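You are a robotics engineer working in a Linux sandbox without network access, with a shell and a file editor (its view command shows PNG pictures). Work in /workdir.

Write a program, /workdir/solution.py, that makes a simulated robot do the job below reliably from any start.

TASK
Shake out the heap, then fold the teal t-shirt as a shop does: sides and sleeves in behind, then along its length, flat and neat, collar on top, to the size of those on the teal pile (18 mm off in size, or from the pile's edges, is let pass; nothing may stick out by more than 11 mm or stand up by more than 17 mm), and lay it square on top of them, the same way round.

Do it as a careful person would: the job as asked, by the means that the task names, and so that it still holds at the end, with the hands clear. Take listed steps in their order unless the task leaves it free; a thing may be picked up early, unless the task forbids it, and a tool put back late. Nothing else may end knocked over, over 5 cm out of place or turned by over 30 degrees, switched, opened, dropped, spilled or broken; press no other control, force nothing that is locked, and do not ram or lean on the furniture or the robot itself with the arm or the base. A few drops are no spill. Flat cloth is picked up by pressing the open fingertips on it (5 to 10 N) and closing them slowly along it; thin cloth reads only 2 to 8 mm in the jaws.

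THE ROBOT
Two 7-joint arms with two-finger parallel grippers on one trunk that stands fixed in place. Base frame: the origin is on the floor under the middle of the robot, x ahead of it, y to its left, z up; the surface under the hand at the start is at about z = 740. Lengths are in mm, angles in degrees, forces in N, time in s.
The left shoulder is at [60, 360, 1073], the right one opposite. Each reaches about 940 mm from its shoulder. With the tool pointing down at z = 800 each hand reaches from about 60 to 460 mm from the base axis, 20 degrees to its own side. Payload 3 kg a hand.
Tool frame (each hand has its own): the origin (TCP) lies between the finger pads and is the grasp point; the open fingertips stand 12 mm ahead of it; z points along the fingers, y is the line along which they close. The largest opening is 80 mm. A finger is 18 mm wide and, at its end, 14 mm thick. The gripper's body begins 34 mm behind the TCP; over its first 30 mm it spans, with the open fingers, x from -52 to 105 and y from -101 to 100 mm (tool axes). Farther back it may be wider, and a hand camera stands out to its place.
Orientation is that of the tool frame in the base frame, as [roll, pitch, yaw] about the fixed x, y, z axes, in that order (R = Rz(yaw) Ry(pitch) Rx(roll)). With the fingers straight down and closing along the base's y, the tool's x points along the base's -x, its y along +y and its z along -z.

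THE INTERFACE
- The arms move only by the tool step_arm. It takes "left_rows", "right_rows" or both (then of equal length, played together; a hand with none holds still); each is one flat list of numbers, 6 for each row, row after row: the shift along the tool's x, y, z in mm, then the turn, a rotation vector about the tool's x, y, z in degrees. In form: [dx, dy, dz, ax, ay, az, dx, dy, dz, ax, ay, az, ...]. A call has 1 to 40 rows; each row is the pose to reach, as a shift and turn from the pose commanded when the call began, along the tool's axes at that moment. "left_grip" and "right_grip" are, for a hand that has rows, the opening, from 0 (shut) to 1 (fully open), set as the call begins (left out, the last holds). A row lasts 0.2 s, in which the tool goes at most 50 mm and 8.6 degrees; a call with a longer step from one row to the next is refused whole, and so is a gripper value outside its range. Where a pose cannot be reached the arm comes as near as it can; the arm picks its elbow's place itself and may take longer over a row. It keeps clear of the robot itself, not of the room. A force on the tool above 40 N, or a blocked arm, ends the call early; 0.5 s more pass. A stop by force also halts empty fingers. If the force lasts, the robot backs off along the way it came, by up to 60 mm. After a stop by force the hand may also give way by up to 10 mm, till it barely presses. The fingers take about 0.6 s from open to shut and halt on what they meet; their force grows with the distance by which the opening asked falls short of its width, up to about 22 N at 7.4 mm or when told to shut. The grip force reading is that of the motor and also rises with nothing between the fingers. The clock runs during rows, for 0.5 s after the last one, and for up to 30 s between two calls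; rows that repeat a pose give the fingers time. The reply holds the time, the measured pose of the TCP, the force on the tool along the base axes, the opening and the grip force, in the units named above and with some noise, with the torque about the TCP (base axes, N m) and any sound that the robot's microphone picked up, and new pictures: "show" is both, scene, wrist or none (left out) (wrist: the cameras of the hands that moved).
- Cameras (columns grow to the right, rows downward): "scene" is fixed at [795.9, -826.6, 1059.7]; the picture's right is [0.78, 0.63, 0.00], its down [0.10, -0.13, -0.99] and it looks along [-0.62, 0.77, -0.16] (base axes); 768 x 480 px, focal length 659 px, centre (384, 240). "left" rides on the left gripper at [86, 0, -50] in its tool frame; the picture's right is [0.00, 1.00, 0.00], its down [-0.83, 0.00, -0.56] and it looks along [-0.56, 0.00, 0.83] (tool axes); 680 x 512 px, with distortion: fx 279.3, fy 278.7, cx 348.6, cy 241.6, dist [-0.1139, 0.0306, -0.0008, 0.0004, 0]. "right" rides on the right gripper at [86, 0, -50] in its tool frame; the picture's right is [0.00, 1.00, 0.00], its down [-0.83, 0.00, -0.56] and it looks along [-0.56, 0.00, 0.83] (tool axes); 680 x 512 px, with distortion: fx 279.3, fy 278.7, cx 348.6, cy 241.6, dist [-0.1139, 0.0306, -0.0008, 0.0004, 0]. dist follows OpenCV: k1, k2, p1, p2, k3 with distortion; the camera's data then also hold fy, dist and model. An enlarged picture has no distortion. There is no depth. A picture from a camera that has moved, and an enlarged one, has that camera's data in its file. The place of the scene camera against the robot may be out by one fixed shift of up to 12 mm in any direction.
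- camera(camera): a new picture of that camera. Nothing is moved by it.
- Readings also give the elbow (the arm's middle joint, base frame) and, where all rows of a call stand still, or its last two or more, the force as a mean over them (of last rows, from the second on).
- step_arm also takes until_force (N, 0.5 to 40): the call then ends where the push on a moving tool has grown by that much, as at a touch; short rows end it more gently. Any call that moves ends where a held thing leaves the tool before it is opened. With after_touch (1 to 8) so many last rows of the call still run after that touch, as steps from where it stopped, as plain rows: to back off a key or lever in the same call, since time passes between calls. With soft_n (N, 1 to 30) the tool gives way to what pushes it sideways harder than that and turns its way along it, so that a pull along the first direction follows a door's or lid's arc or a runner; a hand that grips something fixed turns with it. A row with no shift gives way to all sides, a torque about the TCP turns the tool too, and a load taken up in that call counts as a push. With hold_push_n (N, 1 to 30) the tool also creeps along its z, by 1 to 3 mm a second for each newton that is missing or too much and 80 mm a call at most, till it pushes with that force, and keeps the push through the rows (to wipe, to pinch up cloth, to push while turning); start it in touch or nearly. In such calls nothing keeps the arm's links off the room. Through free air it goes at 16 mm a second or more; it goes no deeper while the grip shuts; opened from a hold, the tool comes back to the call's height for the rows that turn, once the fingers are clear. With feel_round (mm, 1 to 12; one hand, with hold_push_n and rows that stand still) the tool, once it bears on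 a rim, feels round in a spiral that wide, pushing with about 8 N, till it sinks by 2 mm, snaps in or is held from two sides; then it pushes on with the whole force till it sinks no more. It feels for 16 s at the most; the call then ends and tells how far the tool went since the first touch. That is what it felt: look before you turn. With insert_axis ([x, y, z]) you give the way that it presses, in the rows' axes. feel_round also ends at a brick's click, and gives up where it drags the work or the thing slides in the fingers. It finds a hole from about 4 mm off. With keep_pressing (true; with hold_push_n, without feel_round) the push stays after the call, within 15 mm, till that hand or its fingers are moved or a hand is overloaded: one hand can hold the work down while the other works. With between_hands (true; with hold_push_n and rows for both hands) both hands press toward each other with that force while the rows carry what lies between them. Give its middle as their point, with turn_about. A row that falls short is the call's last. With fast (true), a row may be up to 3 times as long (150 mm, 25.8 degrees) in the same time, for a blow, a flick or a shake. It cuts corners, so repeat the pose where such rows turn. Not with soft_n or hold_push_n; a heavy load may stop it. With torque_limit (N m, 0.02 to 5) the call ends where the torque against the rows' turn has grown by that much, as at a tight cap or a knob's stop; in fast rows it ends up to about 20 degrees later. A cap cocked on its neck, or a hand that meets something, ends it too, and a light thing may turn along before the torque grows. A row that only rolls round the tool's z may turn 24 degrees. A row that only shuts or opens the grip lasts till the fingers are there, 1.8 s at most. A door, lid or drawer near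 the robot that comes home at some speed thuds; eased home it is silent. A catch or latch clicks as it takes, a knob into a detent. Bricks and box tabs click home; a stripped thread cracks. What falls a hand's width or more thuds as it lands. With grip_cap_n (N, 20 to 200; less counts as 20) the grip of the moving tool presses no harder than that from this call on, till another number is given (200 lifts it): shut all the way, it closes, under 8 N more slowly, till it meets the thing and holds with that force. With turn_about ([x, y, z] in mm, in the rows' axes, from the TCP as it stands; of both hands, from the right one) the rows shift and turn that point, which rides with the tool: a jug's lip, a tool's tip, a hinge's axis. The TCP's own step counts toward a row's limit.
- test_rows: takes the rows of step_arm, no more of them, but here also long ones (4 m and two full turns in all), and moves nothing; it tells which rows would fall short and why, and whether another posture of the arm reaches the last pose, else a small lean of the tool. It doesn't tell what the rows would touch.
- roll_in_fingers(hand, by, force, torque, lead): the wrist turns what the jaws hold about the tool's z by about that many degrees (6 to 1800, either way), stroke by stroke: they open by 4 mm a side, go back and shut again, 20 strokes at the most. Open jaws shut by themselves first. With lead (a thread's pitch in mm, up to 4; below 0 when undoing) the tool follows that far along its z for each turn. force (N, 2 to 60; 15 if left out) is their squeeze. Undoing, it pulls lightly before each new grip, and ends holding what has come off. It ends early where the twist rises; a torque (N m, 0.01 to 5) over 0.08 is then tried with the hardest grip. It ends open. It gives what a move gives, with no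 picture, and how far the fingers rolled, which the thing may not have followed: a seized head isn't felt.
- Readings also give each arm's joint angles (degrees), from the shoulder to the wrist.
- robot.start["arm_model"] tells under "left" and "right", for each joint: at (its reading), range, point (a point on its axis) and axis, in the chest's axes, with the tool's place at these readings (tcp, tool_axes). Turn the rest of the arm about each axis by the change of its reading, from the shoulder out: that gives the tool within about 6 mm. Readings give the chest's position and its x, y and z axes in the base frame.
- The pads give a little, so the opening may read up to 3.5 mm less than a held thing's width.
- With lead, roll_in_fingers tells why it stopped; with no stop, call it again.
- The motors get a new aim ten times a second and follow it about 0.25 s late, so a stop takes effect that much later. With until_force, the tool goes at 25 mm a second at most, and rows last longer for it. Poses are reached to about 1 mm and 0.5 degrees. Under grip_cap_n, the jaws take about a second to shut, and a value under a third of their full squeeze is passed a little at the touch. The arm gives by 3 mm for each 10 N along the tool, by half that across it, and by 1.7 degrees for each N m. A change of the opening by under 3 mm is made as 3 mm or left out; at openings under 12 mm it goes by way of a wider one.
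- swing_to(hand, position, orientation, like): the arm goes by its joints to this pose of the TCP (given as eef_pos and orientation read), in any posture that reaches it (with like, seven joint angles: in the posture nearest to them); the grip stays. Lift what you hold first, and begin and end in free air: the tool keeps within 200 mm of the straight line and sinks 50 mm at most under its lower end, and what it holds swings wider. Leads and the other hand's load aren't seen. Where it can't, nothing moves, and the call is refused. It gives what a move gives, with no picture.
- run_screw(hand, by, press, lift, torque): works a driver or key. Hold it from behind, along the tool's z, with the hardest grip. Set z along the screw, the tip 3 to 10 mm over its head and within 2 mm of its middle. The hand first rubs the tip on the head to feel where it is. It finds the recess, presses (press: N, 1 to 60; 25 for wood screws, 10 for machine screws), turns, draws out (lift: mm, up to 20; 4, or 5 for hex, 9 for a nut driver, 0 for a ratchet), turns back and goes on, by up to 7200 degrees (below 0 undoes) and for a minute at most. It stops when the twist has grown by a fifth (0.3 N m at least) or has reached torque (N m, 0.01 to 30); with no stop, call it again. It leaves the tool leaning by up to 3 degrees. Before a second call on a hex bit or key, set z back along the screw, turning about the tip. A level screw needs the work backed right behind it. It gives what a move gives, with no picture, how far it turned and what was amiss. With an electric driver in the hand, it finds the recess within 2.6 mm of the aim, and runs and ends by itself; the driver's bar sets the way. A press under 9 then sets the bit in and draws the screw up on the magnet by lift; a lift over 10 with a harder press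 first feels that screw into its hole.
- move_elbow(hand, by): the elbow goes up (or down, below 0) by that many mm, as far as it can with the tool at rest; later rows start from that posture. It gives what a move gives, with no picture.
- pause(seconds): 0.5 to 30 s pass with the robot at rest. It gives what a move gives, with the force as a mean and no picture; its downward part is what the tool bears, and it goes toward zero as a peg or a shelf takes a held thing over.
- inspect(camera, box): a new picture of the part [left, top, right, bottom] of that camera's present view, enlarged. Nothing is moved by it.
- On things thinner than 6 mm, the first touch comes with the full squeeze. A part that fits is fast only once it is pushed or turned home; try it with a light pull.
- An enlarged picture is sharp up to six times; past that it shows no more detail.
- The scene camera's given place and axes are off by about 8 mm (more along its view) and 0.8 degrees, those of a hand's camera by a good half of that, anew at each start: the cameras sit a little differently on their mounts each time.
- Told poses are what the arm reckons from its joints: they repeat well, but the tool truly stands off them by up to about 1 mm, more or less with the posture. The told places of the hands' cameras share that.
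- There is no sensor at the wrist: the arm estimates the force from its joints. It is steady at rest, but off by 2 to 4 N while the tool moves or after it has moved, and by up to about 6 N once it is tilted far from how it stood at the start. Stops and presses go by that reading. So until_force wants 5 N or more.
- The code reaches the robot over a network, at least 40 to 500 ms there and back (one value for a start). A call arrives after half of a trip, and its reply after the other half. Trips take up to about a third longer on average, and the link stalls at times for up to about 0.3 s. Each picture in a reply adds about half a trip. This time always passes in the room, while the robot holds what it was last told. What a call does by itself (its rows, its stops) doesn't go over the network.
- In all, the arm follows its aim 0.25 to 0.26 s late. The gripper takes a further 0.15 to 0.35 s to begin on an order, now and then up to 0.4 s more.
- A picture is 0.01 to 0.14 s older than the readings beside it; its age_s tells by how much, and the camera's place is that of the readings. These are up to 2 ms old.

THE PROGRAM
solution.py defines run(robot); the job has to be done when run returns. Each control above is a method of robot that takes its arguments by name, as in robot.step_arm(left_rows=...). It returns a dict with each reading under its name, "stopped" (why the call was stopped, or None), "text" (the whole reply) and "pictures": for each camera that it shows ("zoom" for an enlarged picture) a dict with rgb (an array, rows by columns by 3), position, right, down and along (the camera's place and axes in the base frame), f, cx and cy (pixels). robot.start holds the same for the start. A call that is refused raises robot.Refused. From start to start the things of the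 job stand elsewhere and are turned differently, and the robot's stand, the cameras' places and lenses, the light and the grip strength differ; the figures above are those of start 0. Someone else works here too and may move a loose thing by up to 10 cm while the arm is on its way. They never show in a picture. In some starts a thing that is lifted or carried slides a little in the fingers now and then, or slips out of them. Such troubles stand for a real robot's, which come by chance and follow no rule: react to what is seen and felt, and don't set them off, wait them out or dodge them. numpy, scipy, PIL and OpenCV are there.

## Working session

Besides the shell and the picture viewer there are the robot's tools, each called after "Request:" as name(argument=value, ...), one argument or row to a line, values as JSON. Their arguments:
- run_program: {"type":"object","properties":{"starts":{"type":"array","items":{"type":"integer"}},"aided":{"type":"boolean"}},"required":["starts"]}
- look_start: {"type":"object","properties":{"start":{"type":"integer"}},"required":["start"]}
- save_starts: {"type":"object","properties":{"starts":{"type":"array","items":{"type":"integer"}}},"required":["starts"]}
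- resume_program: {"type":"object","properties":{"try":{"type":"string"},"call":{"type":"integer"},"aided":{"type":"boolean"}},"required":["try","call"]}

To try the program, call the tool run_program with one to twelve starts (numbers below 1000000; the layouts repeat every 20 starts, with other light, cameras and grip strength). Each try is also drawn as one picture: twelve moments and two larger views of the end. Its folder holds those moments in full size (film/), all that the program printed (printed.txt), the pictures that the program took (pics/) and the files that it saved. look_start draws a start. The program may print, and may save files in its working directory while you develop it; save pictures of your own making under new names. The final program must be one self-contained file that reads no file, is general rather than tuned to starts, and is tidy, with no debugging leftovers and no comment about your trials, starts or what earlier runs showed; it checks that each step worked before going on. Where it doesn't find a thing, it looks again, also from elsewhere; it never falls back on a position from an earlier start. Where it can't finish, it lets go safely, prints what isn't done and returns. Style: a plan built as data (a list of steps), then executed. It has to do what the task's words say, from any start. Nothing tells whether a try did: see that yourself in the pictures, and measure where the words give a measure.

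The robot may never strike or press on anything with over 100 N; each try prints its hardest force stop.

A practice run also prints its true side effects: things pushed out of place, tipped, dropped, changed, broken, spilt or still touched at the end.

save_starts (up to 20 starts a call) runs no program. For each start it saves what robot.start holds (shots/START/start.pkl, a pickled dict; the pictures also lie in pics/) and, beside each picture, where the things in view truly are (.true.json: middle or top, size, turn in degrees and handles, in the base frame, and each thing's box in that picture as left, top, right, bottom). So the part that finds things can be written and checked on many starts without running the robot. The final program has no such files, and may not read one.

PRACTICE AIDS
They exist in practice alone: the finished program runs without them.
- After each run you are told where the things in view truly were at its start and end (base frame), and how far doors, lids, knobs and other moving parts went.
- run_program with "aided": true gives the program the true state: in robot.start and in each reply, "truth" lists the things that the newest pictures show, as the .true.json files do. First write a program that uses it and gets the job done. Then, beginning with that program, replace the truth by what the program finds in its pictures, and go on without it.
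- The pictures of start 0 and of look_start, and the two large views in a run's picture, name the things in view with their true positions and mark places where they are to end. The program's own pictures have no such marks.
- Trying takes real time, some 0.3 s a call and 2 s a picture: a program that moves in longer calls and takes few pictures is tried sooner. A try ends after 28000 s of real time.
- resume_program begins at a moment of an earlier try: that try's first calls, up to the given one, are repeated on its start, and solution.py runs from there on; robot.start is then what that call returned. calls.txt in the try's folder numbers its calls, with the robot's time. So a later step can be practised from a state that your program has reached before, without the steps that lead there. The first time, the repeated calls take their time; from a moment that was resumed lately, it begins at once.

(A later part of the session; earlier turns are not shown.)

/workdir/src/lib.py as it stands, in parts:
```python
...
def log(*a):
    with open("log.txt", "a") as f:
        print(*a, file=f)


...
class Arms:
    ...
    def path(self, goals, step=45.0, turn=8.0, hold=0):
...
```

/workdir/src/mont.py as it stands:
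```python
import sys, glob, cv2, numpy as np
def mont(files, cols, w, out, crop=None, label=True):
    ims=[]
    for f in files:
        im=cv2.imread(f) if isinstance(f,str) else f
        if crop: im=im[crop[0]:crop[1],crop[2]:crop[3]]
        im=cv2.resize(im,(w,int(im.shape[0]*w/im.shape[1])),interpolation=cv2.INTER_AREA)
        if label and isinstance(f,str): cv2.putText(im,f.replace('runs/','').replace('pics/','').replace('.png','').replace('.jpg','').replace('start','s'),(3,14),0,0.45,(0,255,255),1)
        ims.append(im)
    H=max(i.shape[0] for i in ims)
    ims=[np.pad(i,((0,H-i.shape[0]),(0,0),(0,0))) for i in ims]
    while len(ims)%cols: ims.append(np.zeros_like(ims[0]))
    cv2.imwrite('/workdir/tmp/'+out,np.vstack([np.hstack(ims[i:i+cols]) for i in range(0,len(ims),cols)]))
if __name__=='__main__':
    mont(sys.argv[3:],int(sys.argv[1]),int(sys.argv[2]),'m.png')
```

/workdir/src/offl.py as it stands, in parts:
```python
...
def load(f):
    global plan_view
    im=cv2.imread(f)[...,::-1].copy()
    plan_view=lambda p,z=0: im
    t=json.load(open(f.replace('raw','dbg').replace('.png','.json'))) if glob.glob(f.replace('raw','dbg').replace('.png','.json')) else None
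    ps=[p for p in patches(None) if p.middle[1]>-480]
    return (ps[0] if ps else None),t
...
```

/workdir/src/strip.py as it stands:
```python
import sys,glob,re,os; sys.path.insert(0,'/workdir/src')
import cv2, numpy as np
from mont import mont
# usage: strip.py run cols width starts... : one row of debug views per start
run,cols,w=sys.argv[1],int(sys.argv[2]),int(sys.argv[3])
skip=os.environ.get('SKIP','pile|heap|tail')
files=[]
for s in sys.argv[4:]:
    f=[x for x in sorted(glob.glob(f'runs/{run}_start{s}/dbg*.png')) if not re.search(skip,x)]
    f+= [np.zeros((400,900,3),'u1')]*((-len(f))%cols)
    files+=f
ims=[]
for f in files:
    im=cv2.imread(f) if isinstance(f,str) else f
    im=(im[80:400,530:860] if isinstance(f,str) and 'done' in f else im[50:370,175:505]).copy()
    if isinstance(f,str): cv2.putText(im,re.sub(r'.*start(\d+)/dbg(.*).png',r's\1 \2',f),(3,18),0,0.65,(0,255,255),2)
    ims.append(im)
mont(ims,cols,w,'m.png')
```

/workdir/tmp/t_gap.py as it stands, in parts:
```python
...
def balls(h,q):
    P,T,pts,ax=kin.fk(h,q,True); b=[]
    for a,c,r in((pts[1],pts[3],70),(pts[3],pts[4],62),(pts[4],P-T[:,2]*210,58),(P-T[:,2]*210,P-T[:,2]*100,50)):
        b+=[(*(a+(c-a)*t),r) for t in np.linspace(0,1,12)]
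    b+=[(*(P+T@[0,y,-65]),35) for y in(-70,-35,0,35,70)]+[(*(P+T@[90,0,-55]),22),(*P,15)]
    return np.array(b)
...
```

```bash
cd /workdir; cat > src/summ.py <<'E'
import sys,re,glob,json
run=sys.argv[1]
for s in sys.argv[2:]:
    L=open(f'runs/{run}_start{s}/log.txt').read().split('\n')
    print('==',s, [(f.split('_')[-1][:-5],int(json.load(open(f))['top_z'])) for f in sorted(glob.glob(f'runs/{run}_start{s}/dbg*.json')) if not any(k in f for k in('pile','heap','tail','diag','sleeves','swap','hang','fetched'))])
    out=[]
    for l in L:
        if l.startswith('STATE'): m=re.match(r'STATE (\w+) area \S+ (.*) (\w+) print (\w+)',l); out.append(m[1]+(f'[{m[2]}]' if m[1]=='hem' else '')+('P' if m[4]=='True' else ''))
        elif l.startswith(('TROUBLE','FAILED','MISSED','MERGED','STRIP','PACKET')): out.append(l[:70])
        elif l.startswith('FIRST'): v=eval(l[14:]); out.append(f'FIRST {v[0]:.0f},{v[len(v)//2]:.0f},{v[-1]:.0f}')
        elif re.match(r'#\d+ .*(SHORT|JAM|BARE|RESHUT)',l): out.append(l.split(' t=')[0])
    print('  ',' | '.join(out))
E
python3 src/summ.py 014 0 1 2 3 4 5 6 7 8 9 10 11
```

```text
== 0 [('hem', 761), ('hem', 764), ('side', 769)]
   #23 BARE | #32 BARE | diagonalP | hem[w344-348 m1.8 L481 r265,219]P | swap | sleeves | hem[w325-334 m4.6 L485 r233,256] | #96 BARE | FIRST 105,108,111 | #105 hover SHORT | #106 hover SHORT SHORT | #107 hover SHORT SHORT SHORT | FAILED a hand did not get there
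== 1 [('hem', 761), ('side', 761), ('strip', 785), ('packet', 774), ('laid', 816), ('done', 816)]
   diagonal | sleeves | hem[w342-344 m3.9 L487 r268,257] | FIRST 103,104,105 | STRIP [532. -11.] -179.1 477 209 | PACKET [399. -12.] 179.8 245 219 | #114 JAM | #116 JAM | #118 JAM | #120 JAM | #122 JAM
== 2 [('hem', 760), ('side', 765), ('strip', 786), ('packet', 784), ('laid', 813), ('smoothed', 811)]
   diagonal | #40 BARE | sleeves | hem[w344-348 m2.5 L483 r264,262] | MISSED edge | FIRST 111,103,103 | STRIP [533.  -4.] -180.0 477 207 | PACKET [650.  -5.] -0.1 235 221 | #97 JAM | #99 JAM | #101 JAM | #103 JAM | #105 JAM | #107 JAM | #155 JAM | #157 JAM | #159 JAM | #161 JAM | #163 JAM | #165 JAM | #167 JAM | #169 JAM | #171 JAM | #173 JAM | #175 JAM | #177 JAM | #179 JAM | #181 JAM | #183 JAM | FAILED the pile would not slide
== 3 [('hem', 760), ('side', 761), ('strip', 779), ('packet', 777), ('laid', 819), ('smoothed', 814), ('done', 814)]
   diagonal | hem[w345-350 m3.0 L489 r260,257] | FIRST 101,102,100 | STRIP [531.  14.] 179.4 479 208 | PACKET [400.  15.] 179.9 243 217 | #91 lay SHORT
== 4 [('hem', 760), ('side', 775), ('strip', 794), ('packet', 798), ('laid', 815), ('done', 815)]
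   #31 BARE | diagonal | #43 BARE | sleeves | hem[w338-344 m3.6 L488 r267,265] | FIRST 108,105,103 | STRIP [534.  13.] -176.8 479 209 | MISSED edge | MISSED edge | PACKET [648.  23.] 3.8 237 215 | #104 JAM | #106 JAM | #108 JAM | #130 JAM
== 5 [('hem', 766), ('side', 774), ('strip', 783), ('packet', 790), ('laid', 817)]
   diagonal | #50 BARE | hang | #70 BARE | sleeves | hem[w326-334 m4.2 L485 r262,211] | FIRST 112,106,103 | STRIP [533.  14.] -174.8 475 211 | PACKET [404.   4.] -176.0 238 217 | #123 JAM | #135 release SHORT | #146 JAM | #148 JAM | #150 JAM | #152 JAM | #154 JAM | #156 JAM | #158 JAM | #160 JAM | #162 JAM | #164 JAM | #166 JAM | #168 JAM | #170 JAM | #172 JAM | #174 JAM | FAILED the pile would not slide
== 6 [('hem', 772), ('hem', 763), ('side', 762)]
   #22 BARE | diagonalP | #41 BARE | sleevesP | hem[w328-338 m2.5 L476 r253,211]P | swap | sleeves | hem[w336-342 m3.3 L485 r253,250] | FIRST 94,98,99 | #112 hover SHORT | #113 hover SHORT SHORT | #114 hover SHORT SHORT SHORT | FAILED a hand did not get there
== 7 [('hem', 764), ('side', 774)]
   diagonal | sleeves | hem[w338-340 m4.4 L487 r264,246] | #65 fold SHORT | #66 fold SHORT SHORT | FIRST 106,104,100 | #73 hover SHORT | #74 hover SHORT SHORT | #75 hover SHORT SHORT SHORT | FAILED a hand did not get there
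== 8 [('hem', 765), ('side', 768), ('strip', 776), ('packet', 785)]
   diagonal | #42 BARE | #44 RESHUT | sleeves | hangP | hem[w332-338 m4.0 L483 r254,222] | FIRST 105,107,108 | #101 hover SHORT | STRIP [535.  29.] 179.6 478 203 | MISSED edge | MISSED edge | PACKET [653.  26.] -3.4 251 213 | #132 JAM | FAILED stopped in row 5 (left hand): the force on the tool passed its 
== 9 [('hem', 769), ('hem', 767)]
   diagonalP | #42 BARE | #44 RESHUT | sleevesP | hem[w327-337 m1.8 L477 r265,210]P | swap | sleeves | hem[w342-346 m2.8 L487 r265,209] | #111 release SHORT | #112 release SHORT SHORT | #113 release SHORT SHORT SHORT | FAILED a hand did not get there
== 10 [('hem', 766), ('side', 769)]
   diagonal | sleeves | hem[w338-342 m3.7 L490 r229,262] | FIRST 106,103,110 | FAILED the shirt slipped out
== 11 [('hem', 766), ('side', 780)]
   diagonal | sleeves | MISSED edge | hem[w326-342 m1.8 L469 r203,269] | FIRST 114,108,108 | #79 fold SHORT | #80 fold SHORT SHORT | #81 fold SHORT SHORT SHORT | FAILED a hand did not get there | #84 up SHORT | #85 up SHORT SHORT | #86 up SHORT SHORT SHORT
```

```bash
cd /workdir && ls runs/014_start{1,2,3,4,5}/pics/*zoom.png | tr '\n' ' ' | sed 's/runs\/014_start//g; s/pics\///g'; f=""; for s in 1 2 3 4 5; do f="$f $(ls runs/014_start$s/pics/*zoom.png | head -3)"; done; python3 src/mont.py 3 500 $f
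```

```text
1/115_zoom.png 1/138_zoom.png 1/140_zoom.png 1/160_zoom.png 1/162_zoom.png 2/116_zoom.png 2/153_zoom.png 2/155_zoom.png 2/180_zoom.png 2/182_zoom.png 3/099_zoom.png 3/128_zoom.png 3/130_zoom.png 3/155_zoom.png 3/157_zoom.png 3/167_zoom.png 3/169_zoom.png 4/126_zoom.png 4/156_zoom.png 4/158_zoom.png 4/171_zoom.png 4/174_zoom.png 5/149_zoom.png 5/174_zoom.png 5/177_zoom.png 
```

View /workdir/tmp/m.png

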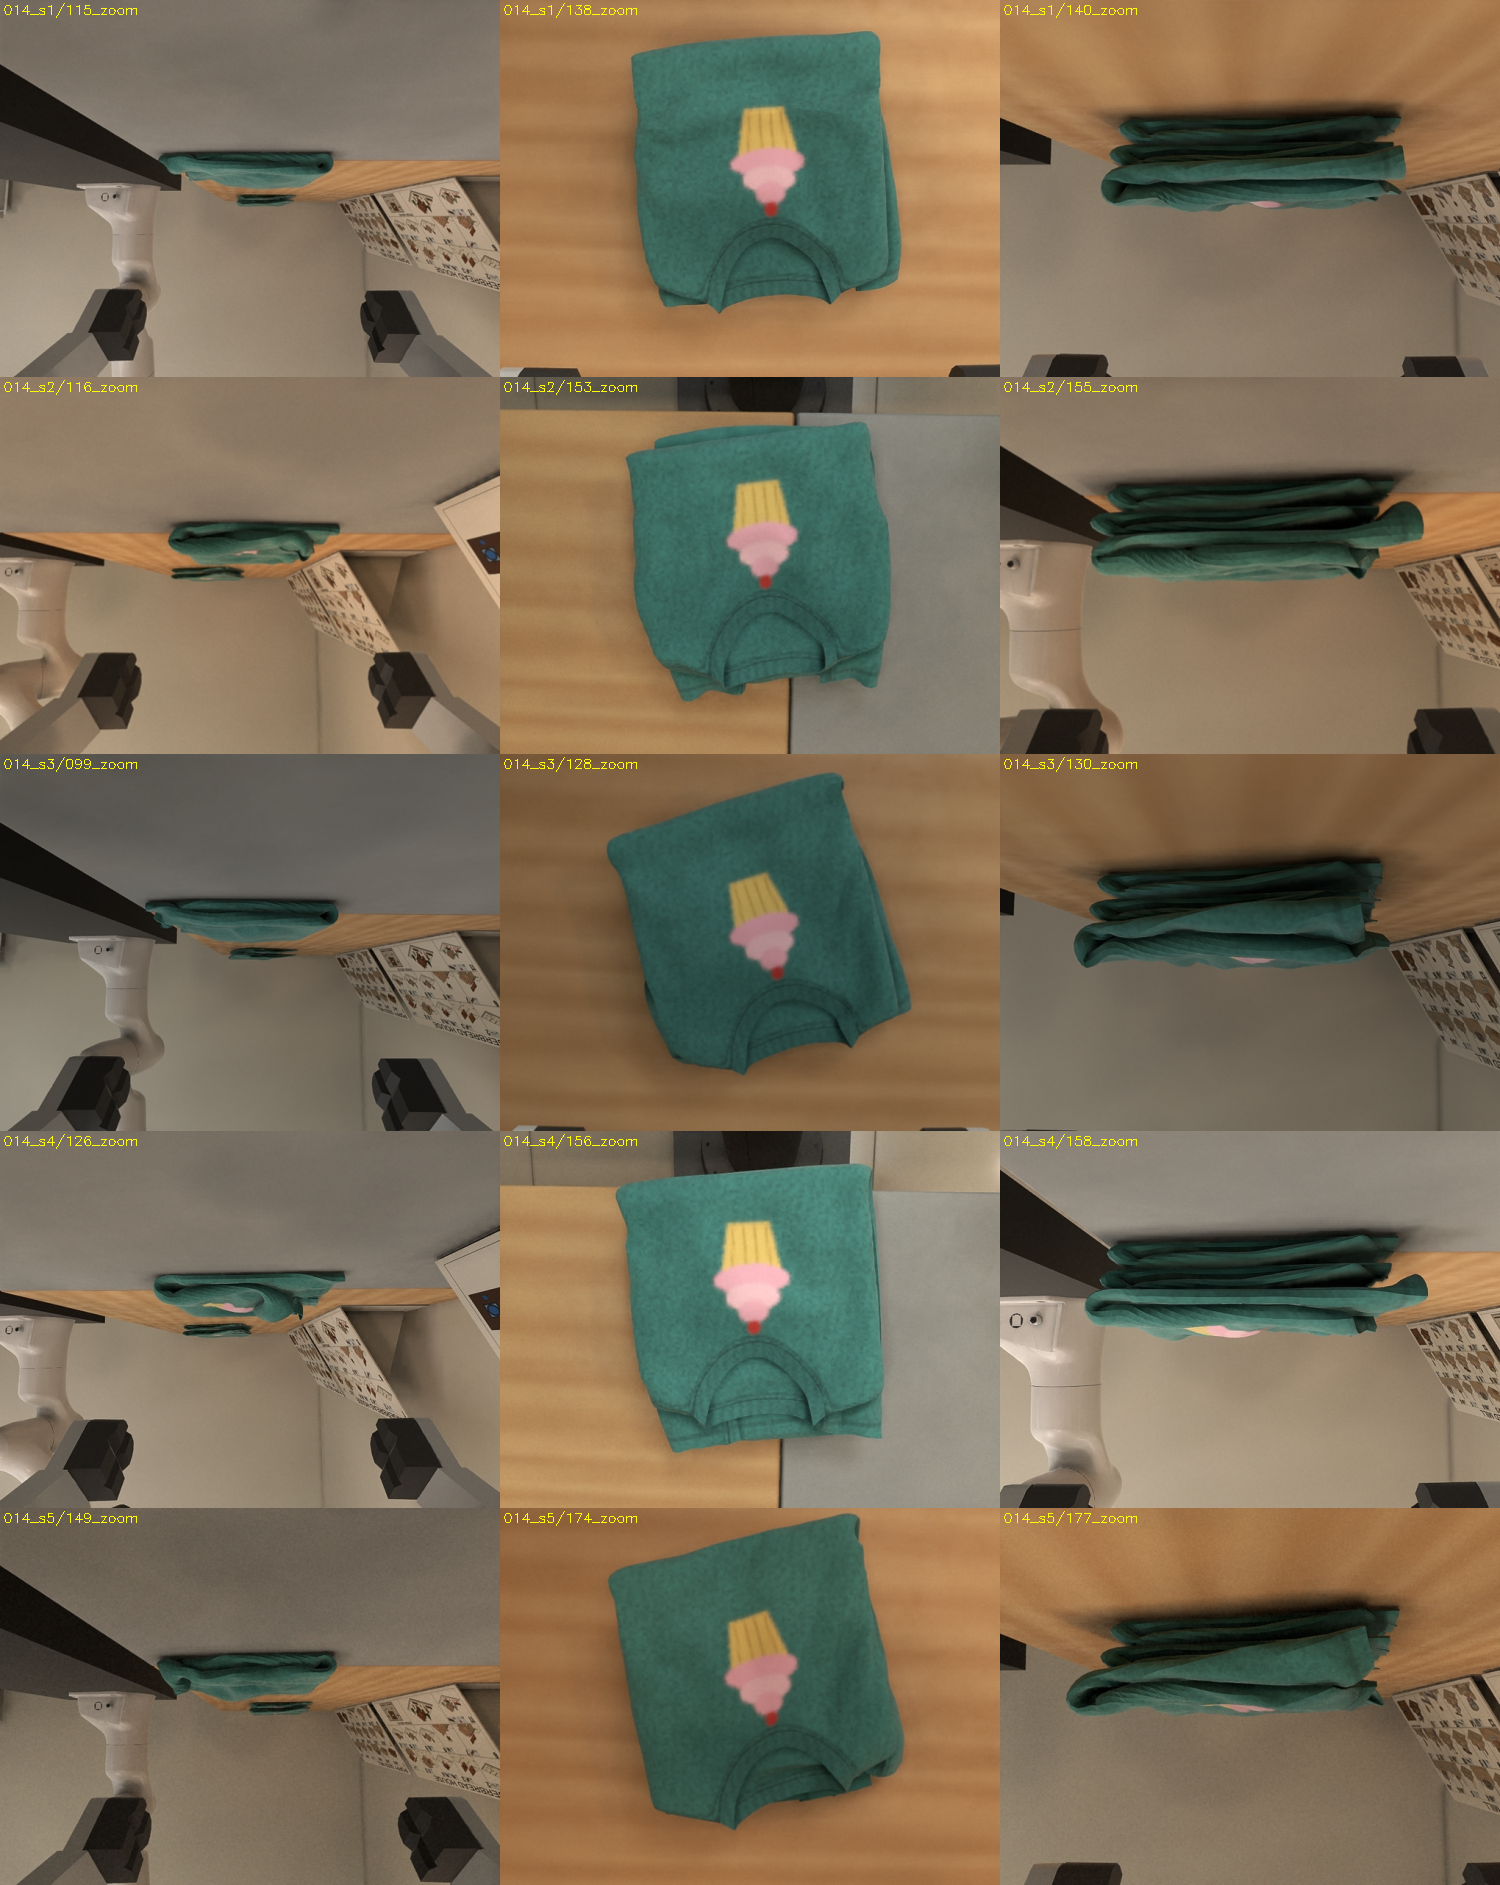

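```bash
cd /workdir && p(){ grep -v "^   T" runs/014_start$1/log.txt | sed 's/stopped in row/row/; s/(the readings.*//; s/wall=[0-9]* //; s/the force on the tool passed its limit at/F>/' | grep -A2 -E "^#($2) " | grep -v '^--' | cut -c1-135; }; echo S2; p 2 '96|98|100|102|154|156|158|180' | grep -v "^#.*JAM"; echo S5; p 5 '122|145|147|149|171'| grep -v "^#.*JAM"; echo S4; p 4 '103|105|107|129'| grep -v "^#.*JAM"; echo S8; p 8 '130|131|133|134|135|136|137|138'
```

```text
S2
#96 push t=256.0 stop=row 22 (right hand): F> 40 N 
   r p=[441.4, -467.3, 763.0] err=22.9/1.4 F=[1.0, -0.1, 0.2] w=79.9 q=[7, 21, -15, 152, 34, 9, -143]
#98 push t=260.6 stop=row 17 (right hand): F> 40 N 
   r p=[397.2, -277.0, 761.1] err=156.2/5.3 F=[0.4, 1.2, 1.0] w=79.9 q=[32, 18, -8, 160, 42, 3, -112]
#100 push t=262.6 stop=row 4 (right hand): F> 40 N 
   r p=[398.4, -261.2, 762.8] err=140.6/3.7 F=[-0.3, -0.2, -0.1] w=79.9 q=[35, 18, -9, 159, 40, 4, -108]
#102 push t=264.9 stop=row 5 (right hand): F> 40 N 
   r p=[393.2, -228.7, 761.4] err=107.7/3.0 F=[-0.6, 0.5, 0.8] w=79.9 q=[41, 19, -10, 158, 39, 4, -100]
#154 push t=356.4 stop=row 7 (right hand): F> 40 N 
   r p=[390.3, 61.7, 764.9] err=248.0/1.3 F=[0.7, 1.6, -0.6] w=79.9 q=[51, 39, 6, 108, -26, 60, -20]
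#156 push t=358.5 stop=row 5 (right hand): F> 40 N 
   r p=[393.2, 37.8, 765.4] err=548.5/17.0 F=[0.1, 1.1, 0.4] w=79.9 q=[50, 37, 6, 113, -26, 57, -20]
#158 push t=360.9 stop=row 5 (right hand): F> 40 N 
   r p=[396.7, -1.9, 767.1] err=508.6/16.5 F=[0.0, 0.9, -0.3] w=79.9 q=[48, 33, 4, 120, -28, 53, -20]
#180 push t=385.5 stop=row 4 (right hand): F> 40 N 
   r p=[414.8, -251.3, 764.6] err=259.0/12.5 F=[0.5, 1.7, -1.0] w=79.9 q=[33, 20, -10, 149, -54, 32, -24]
S5
#122 push t=352.4 stop=row 29 (right hand): the force on the tool changed by as much as was asked; the commanded pose now lies on the r
   r p=[496.7, -419.2, 762.1] err=45.6/0.4 F=[0.4, 1.3, -0.2] w=79.7 q=[-21, 24, 9, 146, -19, 12, -89]
#145 push t=414.2 stop=row 5 (right hand): the force on the tool changed by as much as was asked; the commanded pose now lies on the ro
   r p=[464.2, -167.0, 762.8] err=394.2/4.4 F=[-1.4, 1.5, 0.5] w=79.9 q=[10, 29, 21, 133, -57, 48, -21]
#147 push t=417.3 stop=row 3 (right hand): the force on the tool changed by as much as was asked; the commanded pose now lies on the ro
   r p=[470.4, -191.2, 762.7] err=369.4/3.0 F=[-0.8, 2.8, -0.3] w=79.9 q=[8, 28, 20, 134, -57, 46, -22]
#149 push t=420.6 stop=row 3 (right hand): the force on the tool changed by as much as was asked; the commanded pose now lies on the ro
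   r p=[474.6, -208.1, 762.4] err=352.2/2.5 F=[-0.5, 2.1, -0.1] w=79.9 q=[8, 28, 18, 134, -58, 46, -23]
#171 push t=453.1 stop=row 3 (right hand): the force on the tool changed by as much as was asked; the commanded pose now lies on the ro
   r p=[500.8, -381.5, 762.7] err=177.2/3.3 F=[-1.5, 2.1, -0.1] w=79.9 q=[-3, 25, 5, 139, -67, 35, -29]
S4
#103 push t=294.1 stop=row 14 (right hand): the force on the tool changed by as much as was asked; the commanded pose now lies on the r
   r p=[512.4, -598.3, 758.8] err=157.8/2.7 F=[-1.3, 0.9, 0.3] w=79.9 q=[-39, 30, 9, 132, -14, 18, -124]
#105 push t=304.1 stop=row 15 (right hand): the force on the tool changed by as much as was asked; the commanded pose now lies on the r
   r p=[456.9, -418.7, 758.7] err=314.8/9.7 F=[-2.2, -0.3, -0.4] w=79.9 q=[-17, 21, 5, 152, -18, 6, -98]
#107 push t=312.5 stop=row 12 (right hand): the force on the tool changed by as much as was asked; the commanded pose now lies on the r
   r p=[420.4, -276.4, 759.0] err=168.1/5.0 F=[-0.9, -0.2, -0.7] w=79.9 q=[7, 19, 3, 158, -16, 3, -74]
#129 push t=369.4 stop=row 6 (right hand): the force on the tool changed by as much as was asked; the commanded pose now lies on the ro
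   r p=[356.2, 75.3, 759.7] err=279.2/7.1 F=[-1.1, -0.5, -0.9] w=79.9 q=[34, 44, 29, 108, -42, 66, -9]
S8
#130 push t=366.1 stop=None
   r p=[470.0, -311.3, 762.4] err=0.5/0.0 F=[-1.4, -2.6, 1.0] w=80.0 q=[16, 21, -6, 151, 15, 8, -116]
#131 push t=371.8 stop=row 26 (right hand): F> 40 N 
   r p=[396.9, -148.4, 763.7] err=77.0/9.8 F=[2.0, -0.6, -0.5] w=80.0 q=[46, 20, -9, 153, 22, 8, -81]
#132 JAM t=372.6 stop=None
#133 push t=376.6 stop=None
   r p=[374.7, -74.5, 762.5] err=0.7/0.3 F=[-0.8, -1.4, -0.2] w=80.0 q=[58, 23, -11, 148, 23, 10, -61]
#134 off t=377.4 stop=None
   r p=[372.9, -100.4, 761.7] err=0.7/0.2 F=[0.0, -0.1, -1.2] w=80.0 q=[54, 21, -9, 151, 24, 8, -65]
#135 fetched look t=381.6 stop=None
   r p=[431.1, 41.8, 1100.1] err=0.3/0.2 F=[-0.3, -1.1, -0.8] w=80.0 q=[63, 11, -23, 99, 20, 91, 36]
PILE fetched [395.4  41. ] 1.7 [([396.0, 40.0, 771.0], 2.0, 0), ([404.0, 37.0, 750.0], 0.0, 0)]
#137 pre t=385.8 stop=None
   l p=[594.7, 112.3, 950.9] err=2.6/0.3 F=[0.2, 0.8, -0.7] w=79.6 q=[-20, 22, 47, 117, -21, 50, -51]
   r p=[590.7, -51.0, 950.1] err=1.3/0.1 F=[-1.2, 0.0, -2.7] w=80.0 q=[50, 20, -21, 111, 9, 50, -66]
#138 hover t=387.5 stop=row 5 (left hand): F> 40 N 
   l p=[540.7, 113.4, 787.5] err=15.5/0.2 F=[0.5, 0.5, -0.9] w=26.9 q=[-6, 32, 29, 128, -46, 23, -32]
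   r p=[537.2, -48.9, 786.7] err=14.7/0.3 F=[-0.7, -0.4, -2.2] w=27.1 q=[53, 32, -17, 125, 15, 21, -62]
```

```bash
cd /workdir && p(){ grep -v "^   T" runs/014_start$1/log.txt | sed 's/stopped in row/row/; s/(the readings.*//; s/wall=[0-9]* //; s/stop=None//; s/F=\[[^]]*\] //' | grep -A2 -E "^#($2) " | grep -v '^--' | cut -c1-125; }; echo S0; grep SIDE runs/014_start0/log.txt | cut -c1-140; p 0 '102|103|104|107'; echo S6; p 6 '110|111|114'; echo S7; p 7 '63|64|65|66|71|72|75'; echo S9; p 9 '108|109|110|113'; echo S10;  p 10 '66|67|68|69|70|71|72'; echo S11; p 11 '77|78|81|82|83'
```

```text
S0
SIDE left {'depth': 15, 'short': 0, 'release': (60, 0)} {'left': [742.0, 203.0], 'right': [422.0, 241.0]} {'left': 104, 'right': 104}
SIDE right {'depth': 15, 'short': 28, 'release': (60, 0)} {'right': [752.0, -129.0], 'left': [424.0, -239.0]} {'right': 102, 'left': 98}
#103 pre t=329.9 
   r p=[751.7, -129.9, 898.6] err=1.9/0.1 w=79.8 q=[21, 43, -3, 81, 2, 57, 17]
   l p=[399.6, 114.5, 850.3] err=0.7/0.3 w=80.0 q=[124, -66, -96, 146, -80, 67, 87]
#104 hover t=332.6 
   r p=[751.1, -124.9, 820.9] err=56.9/1.2 w=21.6 q=[20, 50, -2, 80, 2, 50, 15]
   l p=[415.0, -109.7, 815.0] err=135.2/1.5 w=21.4 q=[164, -96, -93, 112, -97, 90, 98]
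#107 hover SHORT SHORT SHORT t=336.3 
   r p=[751.1, -125.0, 811.5] err=47.5/1.7 w=21.6 q=[20, 51, -2, 80, 3, 49, 15]
   l p=[415.5, -110.6, 814.8] err=134.2/1.5 w=21.4 q=[164, -98, -92, 112, -99, 92, 98]
S6
#110 pre t=306.6 
   r p=[739.9, -162.1, 901.6] err=1.9/0.3 w=80.0 q=[26, 39, -13, 87, 10, 55, 11]
   l p=[399.8, 115.3, 850.0] err=0.4/0.2 w=79.8 q=[124, -67, -96, 146, -81, 68, 86]
#111 hover t=309.5 
   r p=[739.3, -158.1, 820.5] err=56.5/0.9 w=27.0 q=[26, 47, -12, 87, 12, 47, 12]
   l p=[403.5, -111.0, 811.1] err=108.0/0.8 w=26.7 q=[164, -99, -92, 113, -99, 91, 95]
#114 hover SHORT SHORT SHORT t=311.9 
   r p=[739.5, -156.7, 808.9] err=44.9/0.9 w=27.0 q=[26, 48, -12, 86, 12, 46, 12]
   l p=[403.5, -111.1, 811.1] err=107.9/0.8 w=26.7 q=[164, -99, -92, 113, -99, 91, 95]
S7
#63 shut t=185.2 
   l p=[757.3, 159.6, 754.5] err=1.8/0.3 w=1.9 q=[161, -73, -128, 75, -60, 60, 41]
   r p=[415.3, 248.7, 754.9] err=1.3/0.4 w=1.9 q=[48, 54, 14, 86, -18, 42, 71]
#64 fold t=188.9 
   l p=[754.4, 67.7, 794.8] err=17.1/0.1 w=1.9 q=[164, -99, -88, 65, -99, 88, 48]
   r p=[410.7, 6.1, 835.8] err=24.9/2.6 w=1.9 q=[35, 18, 10, 137, -12, 24, 57]
#65 fold SHORT t=190.2 
   l p=[754.4, 66.2, 795.3] err=16.2/0.1 w=1.9 q=[164, -99, -88, 65, -99, 88, 48]
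   r p=[408.8, -10.4, 817.1] err=0.8/0.5 w=1.9 q=[32, 19, 11, 138, -10, 23, 53]
#66 fold SHORT SHORT t=191.5 
   l p=[754.6, 66.1, 792.9] err=14.7/0.1 w=1.9 q=[164, -96, -92, 65, -95, 86, 48]
   r p=[409.6, -10.5, 817.2] err=0.1/0.4 w=1.9 q=[32, 19, 11, 138, -9, 24, 53]
#71 pre t=207.3 
   r p=[749.7, -157.8, 899.9] err=2.9/0.3 w=79.5 q=[13, 41, 4, 84, -3, 55, 18]
   l p=[399.6, 114.5, 850.1] err=0.6/0.3 w=79.5 q=[124, -70, -95, 146, -82, 71, 87]
#72 hover t=210.4 
   r p=[750.3, -158.2, 821.3] err=57.3/0.5 w=22.6 q=[14, 48, 4, 84, -4, 48, 19]
   l p=[411.3, -109.1, 813.7] err=122.4/0.5 w=22.2 q=[164, -96, -93, 113, -97, 89, 96]
#75 hover SHORT SHORT SHORT t=213.5 
   r p=[749.9, -157.2, 811.2] err=47.2/0.6 w=22.6 q=[13, 49, 4, 83, -4, 48, 19]
   l p=[411.1, -110.6, 813.0] err=120.7/0.5 w=22.2 q=[164, -99, -92, 112, -99, 92, 96]
S9
#108 shut t=326.8 
   l p=[745.3, 167.3, 754.8] err=1.5/0.4 w=2.2 q=[159, -70, -129, 80, -59, 58, 46]
   r p=[393.3, 229.4, 755.0] err=0.9/0.4 w=2.2 q=[67, 49, -7, 94, 9, 37, 52]
#109 fold t=331.1 
   l p=[750.3, 67.3, 775.3] err=2.6/0.1 w=2.2 q=[164, -94, -98, 66, -90, 81, 53]
   r p=[408.5, -30.8, 800.6] err=1.4/0.4 w=2.2 q=[60, 21, -14, 140, 14, 20, 30]
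#110 release t=333.9 
   l p=[749.4, 62.6, 775.8] err=71.3/0.1 w=50.0 q=[164, -98, -91, 65, -97, 85, 53]
   r p=[408.5, -40.8, 800.6] err=70.6/0.3 w=50.3 q=[59, 20, -14, 142, 14, 20, 29]
#113 release SHORT SHORT SHORT t=337.0 
   l p=[749.1, 59.6, 789.7] err=57.1/0.7 w=50.0 q=[164, -99, -89, 66, -98, 87, 54]
   r p=[409.3, -45.3, 836.3] err=34.8/0.3 w=50.3 q=[61, 14, -17, 143, 10, 24, 31]
S10
#66 back t=184.1 
   r p=[439.3, -300.6, 1050.4] err=1.0/0.1 w=60.5 q=[6, -28, 2, 150, 1, 58, 8]
#67 look side t=188.4 
   r p=[470.7, 15.4, 1329.3] err=1.1/0.2 w=80.0 q=[23, 19, 22, 53, 5, 121, 46]
   l p=[441.6, 460.7, 1079.7] err=1.8/0.3 w=79.6 q=[-6, -28, -8, 145, -4, 62, -41]
#69 pre t=192.0 
   r p=[754.8, -159.9, 901.9] err=2.2/0.2 w=80.0 q=[9, 42, 9, 82, -7, 56, 20]
   l p=[398.7, 114.1, 850.3] err=1.6/0.3 w=79.6 q=[8, 6, 26, 153, -6, 23, 40]
#70 hover t=194.6 
   r p=[754.4, -154.7, 762.3] err=1.8/0.2 w=26.5 q=[11, 56, 7, 80, -8, 45, 20]
   l p=[413.4, -239.9, 764.5] err=0.7/0.4 w=26.5 q=[43, 53, 19, 88, -23, 43, 73]
#71 touch t=196.1 
   r p=[755.8, -154.5, 754.6] err=2.5/0.5 w=26.5 q=[11, 57, 7, 79, -8, 44, 20]
   l p=[413.2, -240.1, 756.1] err=1.1/0.2 w=26.5 q=[43, 54, 19, 88, -23, 42, 73]
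#72 shut t=197.5 
   r p=[756.3, -142.9, 754.7] err=2.5/0.2 w=2.3 q=[12, 58, 7, 77, -8, 45, 20]
   l p=[413.6, -227.7, 755.2] err=1.5/0.1 w=1.6 q=[42, 52, 19, 91, -23, 40, 73]
S11
#77 shut t=198.8 
   r p=[761.4, -120.7, 754.3] err=1.7/0.4 w=3.1 q=[19, 60, 0, 73, 0, 47, 19]
   l p=[421.3, -231.2, 755.2] err=2.2/0.1 w=1.4 q=[64, 51, -6, 89, 8, 40, 54]
#78 fold t=201.7 
   l p=[422.3, -201.4, 829.1] err=268.2/15.8 w=1.4 q=[78, 39, -20, 106, -4, 29, 66]
   r p=[760.3, -108.1, 779.2] err=73.5/0.2 w=2.9 q=[16, 58, 5, 73, -6, 49, 23]
#81 fold SHORT SHORT SHORT t=205.1 
   l p=[421.9, -179.3, 849.1] err=252.8/15.8 w=1.4 q=[78, 34, -21, 111, -5, 29, 65]
   r p=[762.0, -99.1, 787.2] err=67.0/0.2 w=2.9 q=[12, 58, 12, 71, -12, 52, 26]
#82 clear t=207.2 
   l p=[421.9, -179.2, 849.1] err=0.1/0.0 w=79.8 q=[78, 34, -21, 111, -5, 29, 65]
   r p=[761.9, -99.1, 787.2] err=0.1/0.1 w=79.8 q=[12, 58, 12, 71, -12, 52, 26]
#83 up t=208.0 
   l p=[421.8, -179.2, 851.1] err=98.9/0.0 w=79.8 q=[78, 34, -21, 112, -5, 29, 65]
#84 up SHORT t=208.8 
```

```bash
cd /workdir && p(){ grep -v "^   T" runs/014_start$1/log.txt | sed 's/stopped in row/row/; s/(the readings.*//; s/wall=[0-9]* //; s/stop=None//; s/ q=.*//; s/err=[^ ]* //' | grep -A2 -E "^#[0-9]+ ($2) " | grep -v '^--' | paste - - - | cut -c1-190; }; for s in 2 4 8; do echo S$s; sed -n '/^STRIP/,/^PACKET/p' runs/014_start$s/log.txt > tmp/x.txt; grep widths tmp/x.txt; grep -v "^   T" tmp/x.txt | sed 's/wall=[0-9]* //; s/stop=None//; s/ q=.*//; s/err=[^ ]* //;s/t=[0-9.]*//' | grep -A2 -E "^#[0-9]+ (touch|shut|fold) " | grep -v '^--' | paste - - - | cut -c1-170;  done; grep -h untwist runs/014_start*/log.txt | head; python3 - <<'E'
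import sys; sys.path.insert(0,'/workdir/tmp'); sys.path.insert(0,'/workdir/src')
from t_gap import *
def who(ql,qr):
    a,b=balls('left',ql),balls('right',qr)
    d=(np.linalg.norm(a[:,None,:3]-b[None,:,:3],axis=2)-a[:,None,3]-b[None,:,3]); i,j=np.unravel_index(d.argmin(),d.shape)
    return round(d.min()),i,j,a[i].round(),b[j].round()
print(who([78,39,-20,106,-4,29,66],[16,58,5,73,-6,49,23]))
print(who([78,34,-21,111,-5,29,65],[12,58,12,71,-12,52,26]))
print(who([64,51,-6,89,8,40,54],[19,60,0,73,0,47,19]))
E
python3 src/mont.py 4 400 $(ls runs/014_start{2,4,8,10}/dbg*{strip,side}.png 2>/dev/null | head -0) 2>/dev/null; SKIP='pile|heap|tail|diag|sleeves|hang|swap|done|smoothed' python3 src/strip.py 014 6 290 2 4 8 10
```

```text
S2
   widths [203, 203, 206, 208, 208, 208, 208, 203, 208, 210, 213, 206, 196]
#85 touch  	   l p=[313.6, 74.7, 756.3] F=[-0.9, 0.3, 6.7] w=30.6	   r p=[317.6, -84.0, 757.3] F=[0.6, 0.5, 2.6] w=30.6
#86 shut  	   l p=[328.9, 74.6, 756.7] F=[-2.5, -2.0, 6.8] w=2.0	   r p=[332.0, -83.5, 756.7] F=[-2.3, 0.6, 3.4] w=2.7
#87 fold  	   l p=[724.4, 75.6, 786.2] F=[0.2, -0.7, 0.9] w=2.0	   r p=[722.2, -84.2, 786.5] F=[-0.4, 1.1, 0.9] w=2.7
S4
   widths [210, 210, 212, 212, 212, 210, 210, 208, 206, 206, 206, 202, 184]
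#84 touch  	   l p=[312.4, 81.1, 757.6] F=[-1.2, 1.8, 5.4] w=31.2	   r p=[322.4, -79.7, 756.2] F=[-0.8, -0.2, 4.7] w=31.4
#85 shut  	   l p=[327.5, 81.5, 757.4] F=[-2.6, 1.3, 4.8] w=0.0	   r p=[338.1, -78.7, 756.3] F=[-2.7, 0.9, 5.5] w=2.9
#88 touch  	   l p=[321.2, 81.0, 757.1] F=[-0.6, 3.6, 7.4] w=34.1	   r p=[331.0, -78.9, 755.9] F=[-0.5, -0.3, 4.1] w=33.6
#89 shut  	   l p=[338.4, 82.1, 757.4] F=[-1.0, 1.7, 6.5] w=0.0	   r p=[347.3, -78.0, 756.1] F=[-3.1, -0.3, 5.9] w=2.6
#92 touch  	   l p=[333.1, 81.8, 757.3] F=[-1.3, 0.6, 3.4] w=37.9	   r p=[343.0, -78.3, 755.8] F=[-2.5, -1.4, 7.1] w=39.4
#93 shut  	   l p=[352.0, 83.0, 757.2] F=[-2.7, 0.1, 7.0] w=2.4	   r p=[361.9, -76.9, 756.4] F=[-2.4, -0.6, 7.0] w=3.8
#94 fold  	   l p=[692.9, 103.4, 797.4] F=[-0.1, 0.9, 1.7] w=2.4	   r p=[701.8, -57.8, 796.6] F=[-0.4, 0.3, 0.2] w=3.8
S8
   widths [202, 202, 204, 204, 204, 200, 198, 196, 194, 196, 201, 212, 186]
#110 touch  	   l p=[310.7, 107.4, 755.7] F=[-0.2, 2.5, 6.6] w=24.5	   r p=[321.7, -46.4, 754.7] F=[-0.9, -2.5, 6.4] w=25.3
#111 shut  	   l p=[323.1, 107.3, 755.8] F=[-2.4, 1.6, 4.8] w=0.0	   r p=[333.4, -45.9, 754.7] F=[-3.2, -1.3, 7.2] w=2.2
#114 touch  	   l p=[319.5, 107.2, 756.0] F=[-0.7, 0.8, 5.4] w=27.8	   r p=[330.9, -46.7, 754.8] F=[-1.8, -1.1, 5.2] w=28.1
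#115 shut  	   l p=[333.1, 107.6, 755.8] F=[-1.2, -0.6, 7.4] w=0.0	   r p=[343.7, -46.8, 755.0] F=[-2.9, -0.8, 6.2] w=3.0
#118 touch  	   l p=[331.6, 107.5, 755.9] F=[0.0, -0.8, 5.5] w=32.9	   r p=[343.1, -47.3, 754.9] F=[-0.6, -0.7, 5.1] w=32.9
#119 shut  	   l p=[348.0, 106.8, 756.3] F=[-1.0, 0.7, 4.8] w=1.9	   r p=[359.5, -47.5, 755.6] F=[-2.0, 0.1, 5.2] w=4.2
#120 fold  	   l p=[712.0, 105.1, 784.5] F=[0.2, 0.3, 0.3] w=1.9	   r p=[697.6, -51.1, 783.9] F=[-2.0, -0.6, 0.2] w=4.1
untwist left [44.8, -46.3, -51.0, 142.9, -35.7, 74.0, -14.5]
untwist left [45.3, -46.5, -51.5, 142.7, -36.1, 74.1, -14.3]
untwist left [45.0, -46.4, -51.2, 142.9, -36.1, 74.0, -14.3]
untwist right [57.0, 7.6, -21.4, 103.3, 17.0, 90.8, 32.1]
untwist right [32.8, 18.2, 7.3, 53.6, 9.6, 121.0, 43.8]
untwist left [45.2, -46.2, -51.2, 142.7, -36.2, 74.1, -14.3]
untwist left [44.9, -46.5, -50.9, 143.0, -36.0, 73.8, -14.3]
untwist right [27.7, 5.2, -18.7, 105.5, 5.5, 94.3, 7.7]
untwist left [45.1, -46.7, -51.2, 142.9, -36.1, 74.1, -14.5]
untwist right [31.4, 19.2, 9.0, 52.2, 9.6, 121.8, 44.6]
(6, np.int64(35), np.int64(15), array([ 362., -204., 1031.,   58.]), array([ 445., -234., 1119.,   62.]))
(6, np.int64(35), np.int64(15), array([ 365., -181., 1052.,   58.]), array([ 449., -240., 1125.,   62.]))
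(7, np.int64(35), np.int64(16), array([ 421., -235.,  972.,   58.]), array([ 474., -218., 1086.,   62.]))
```

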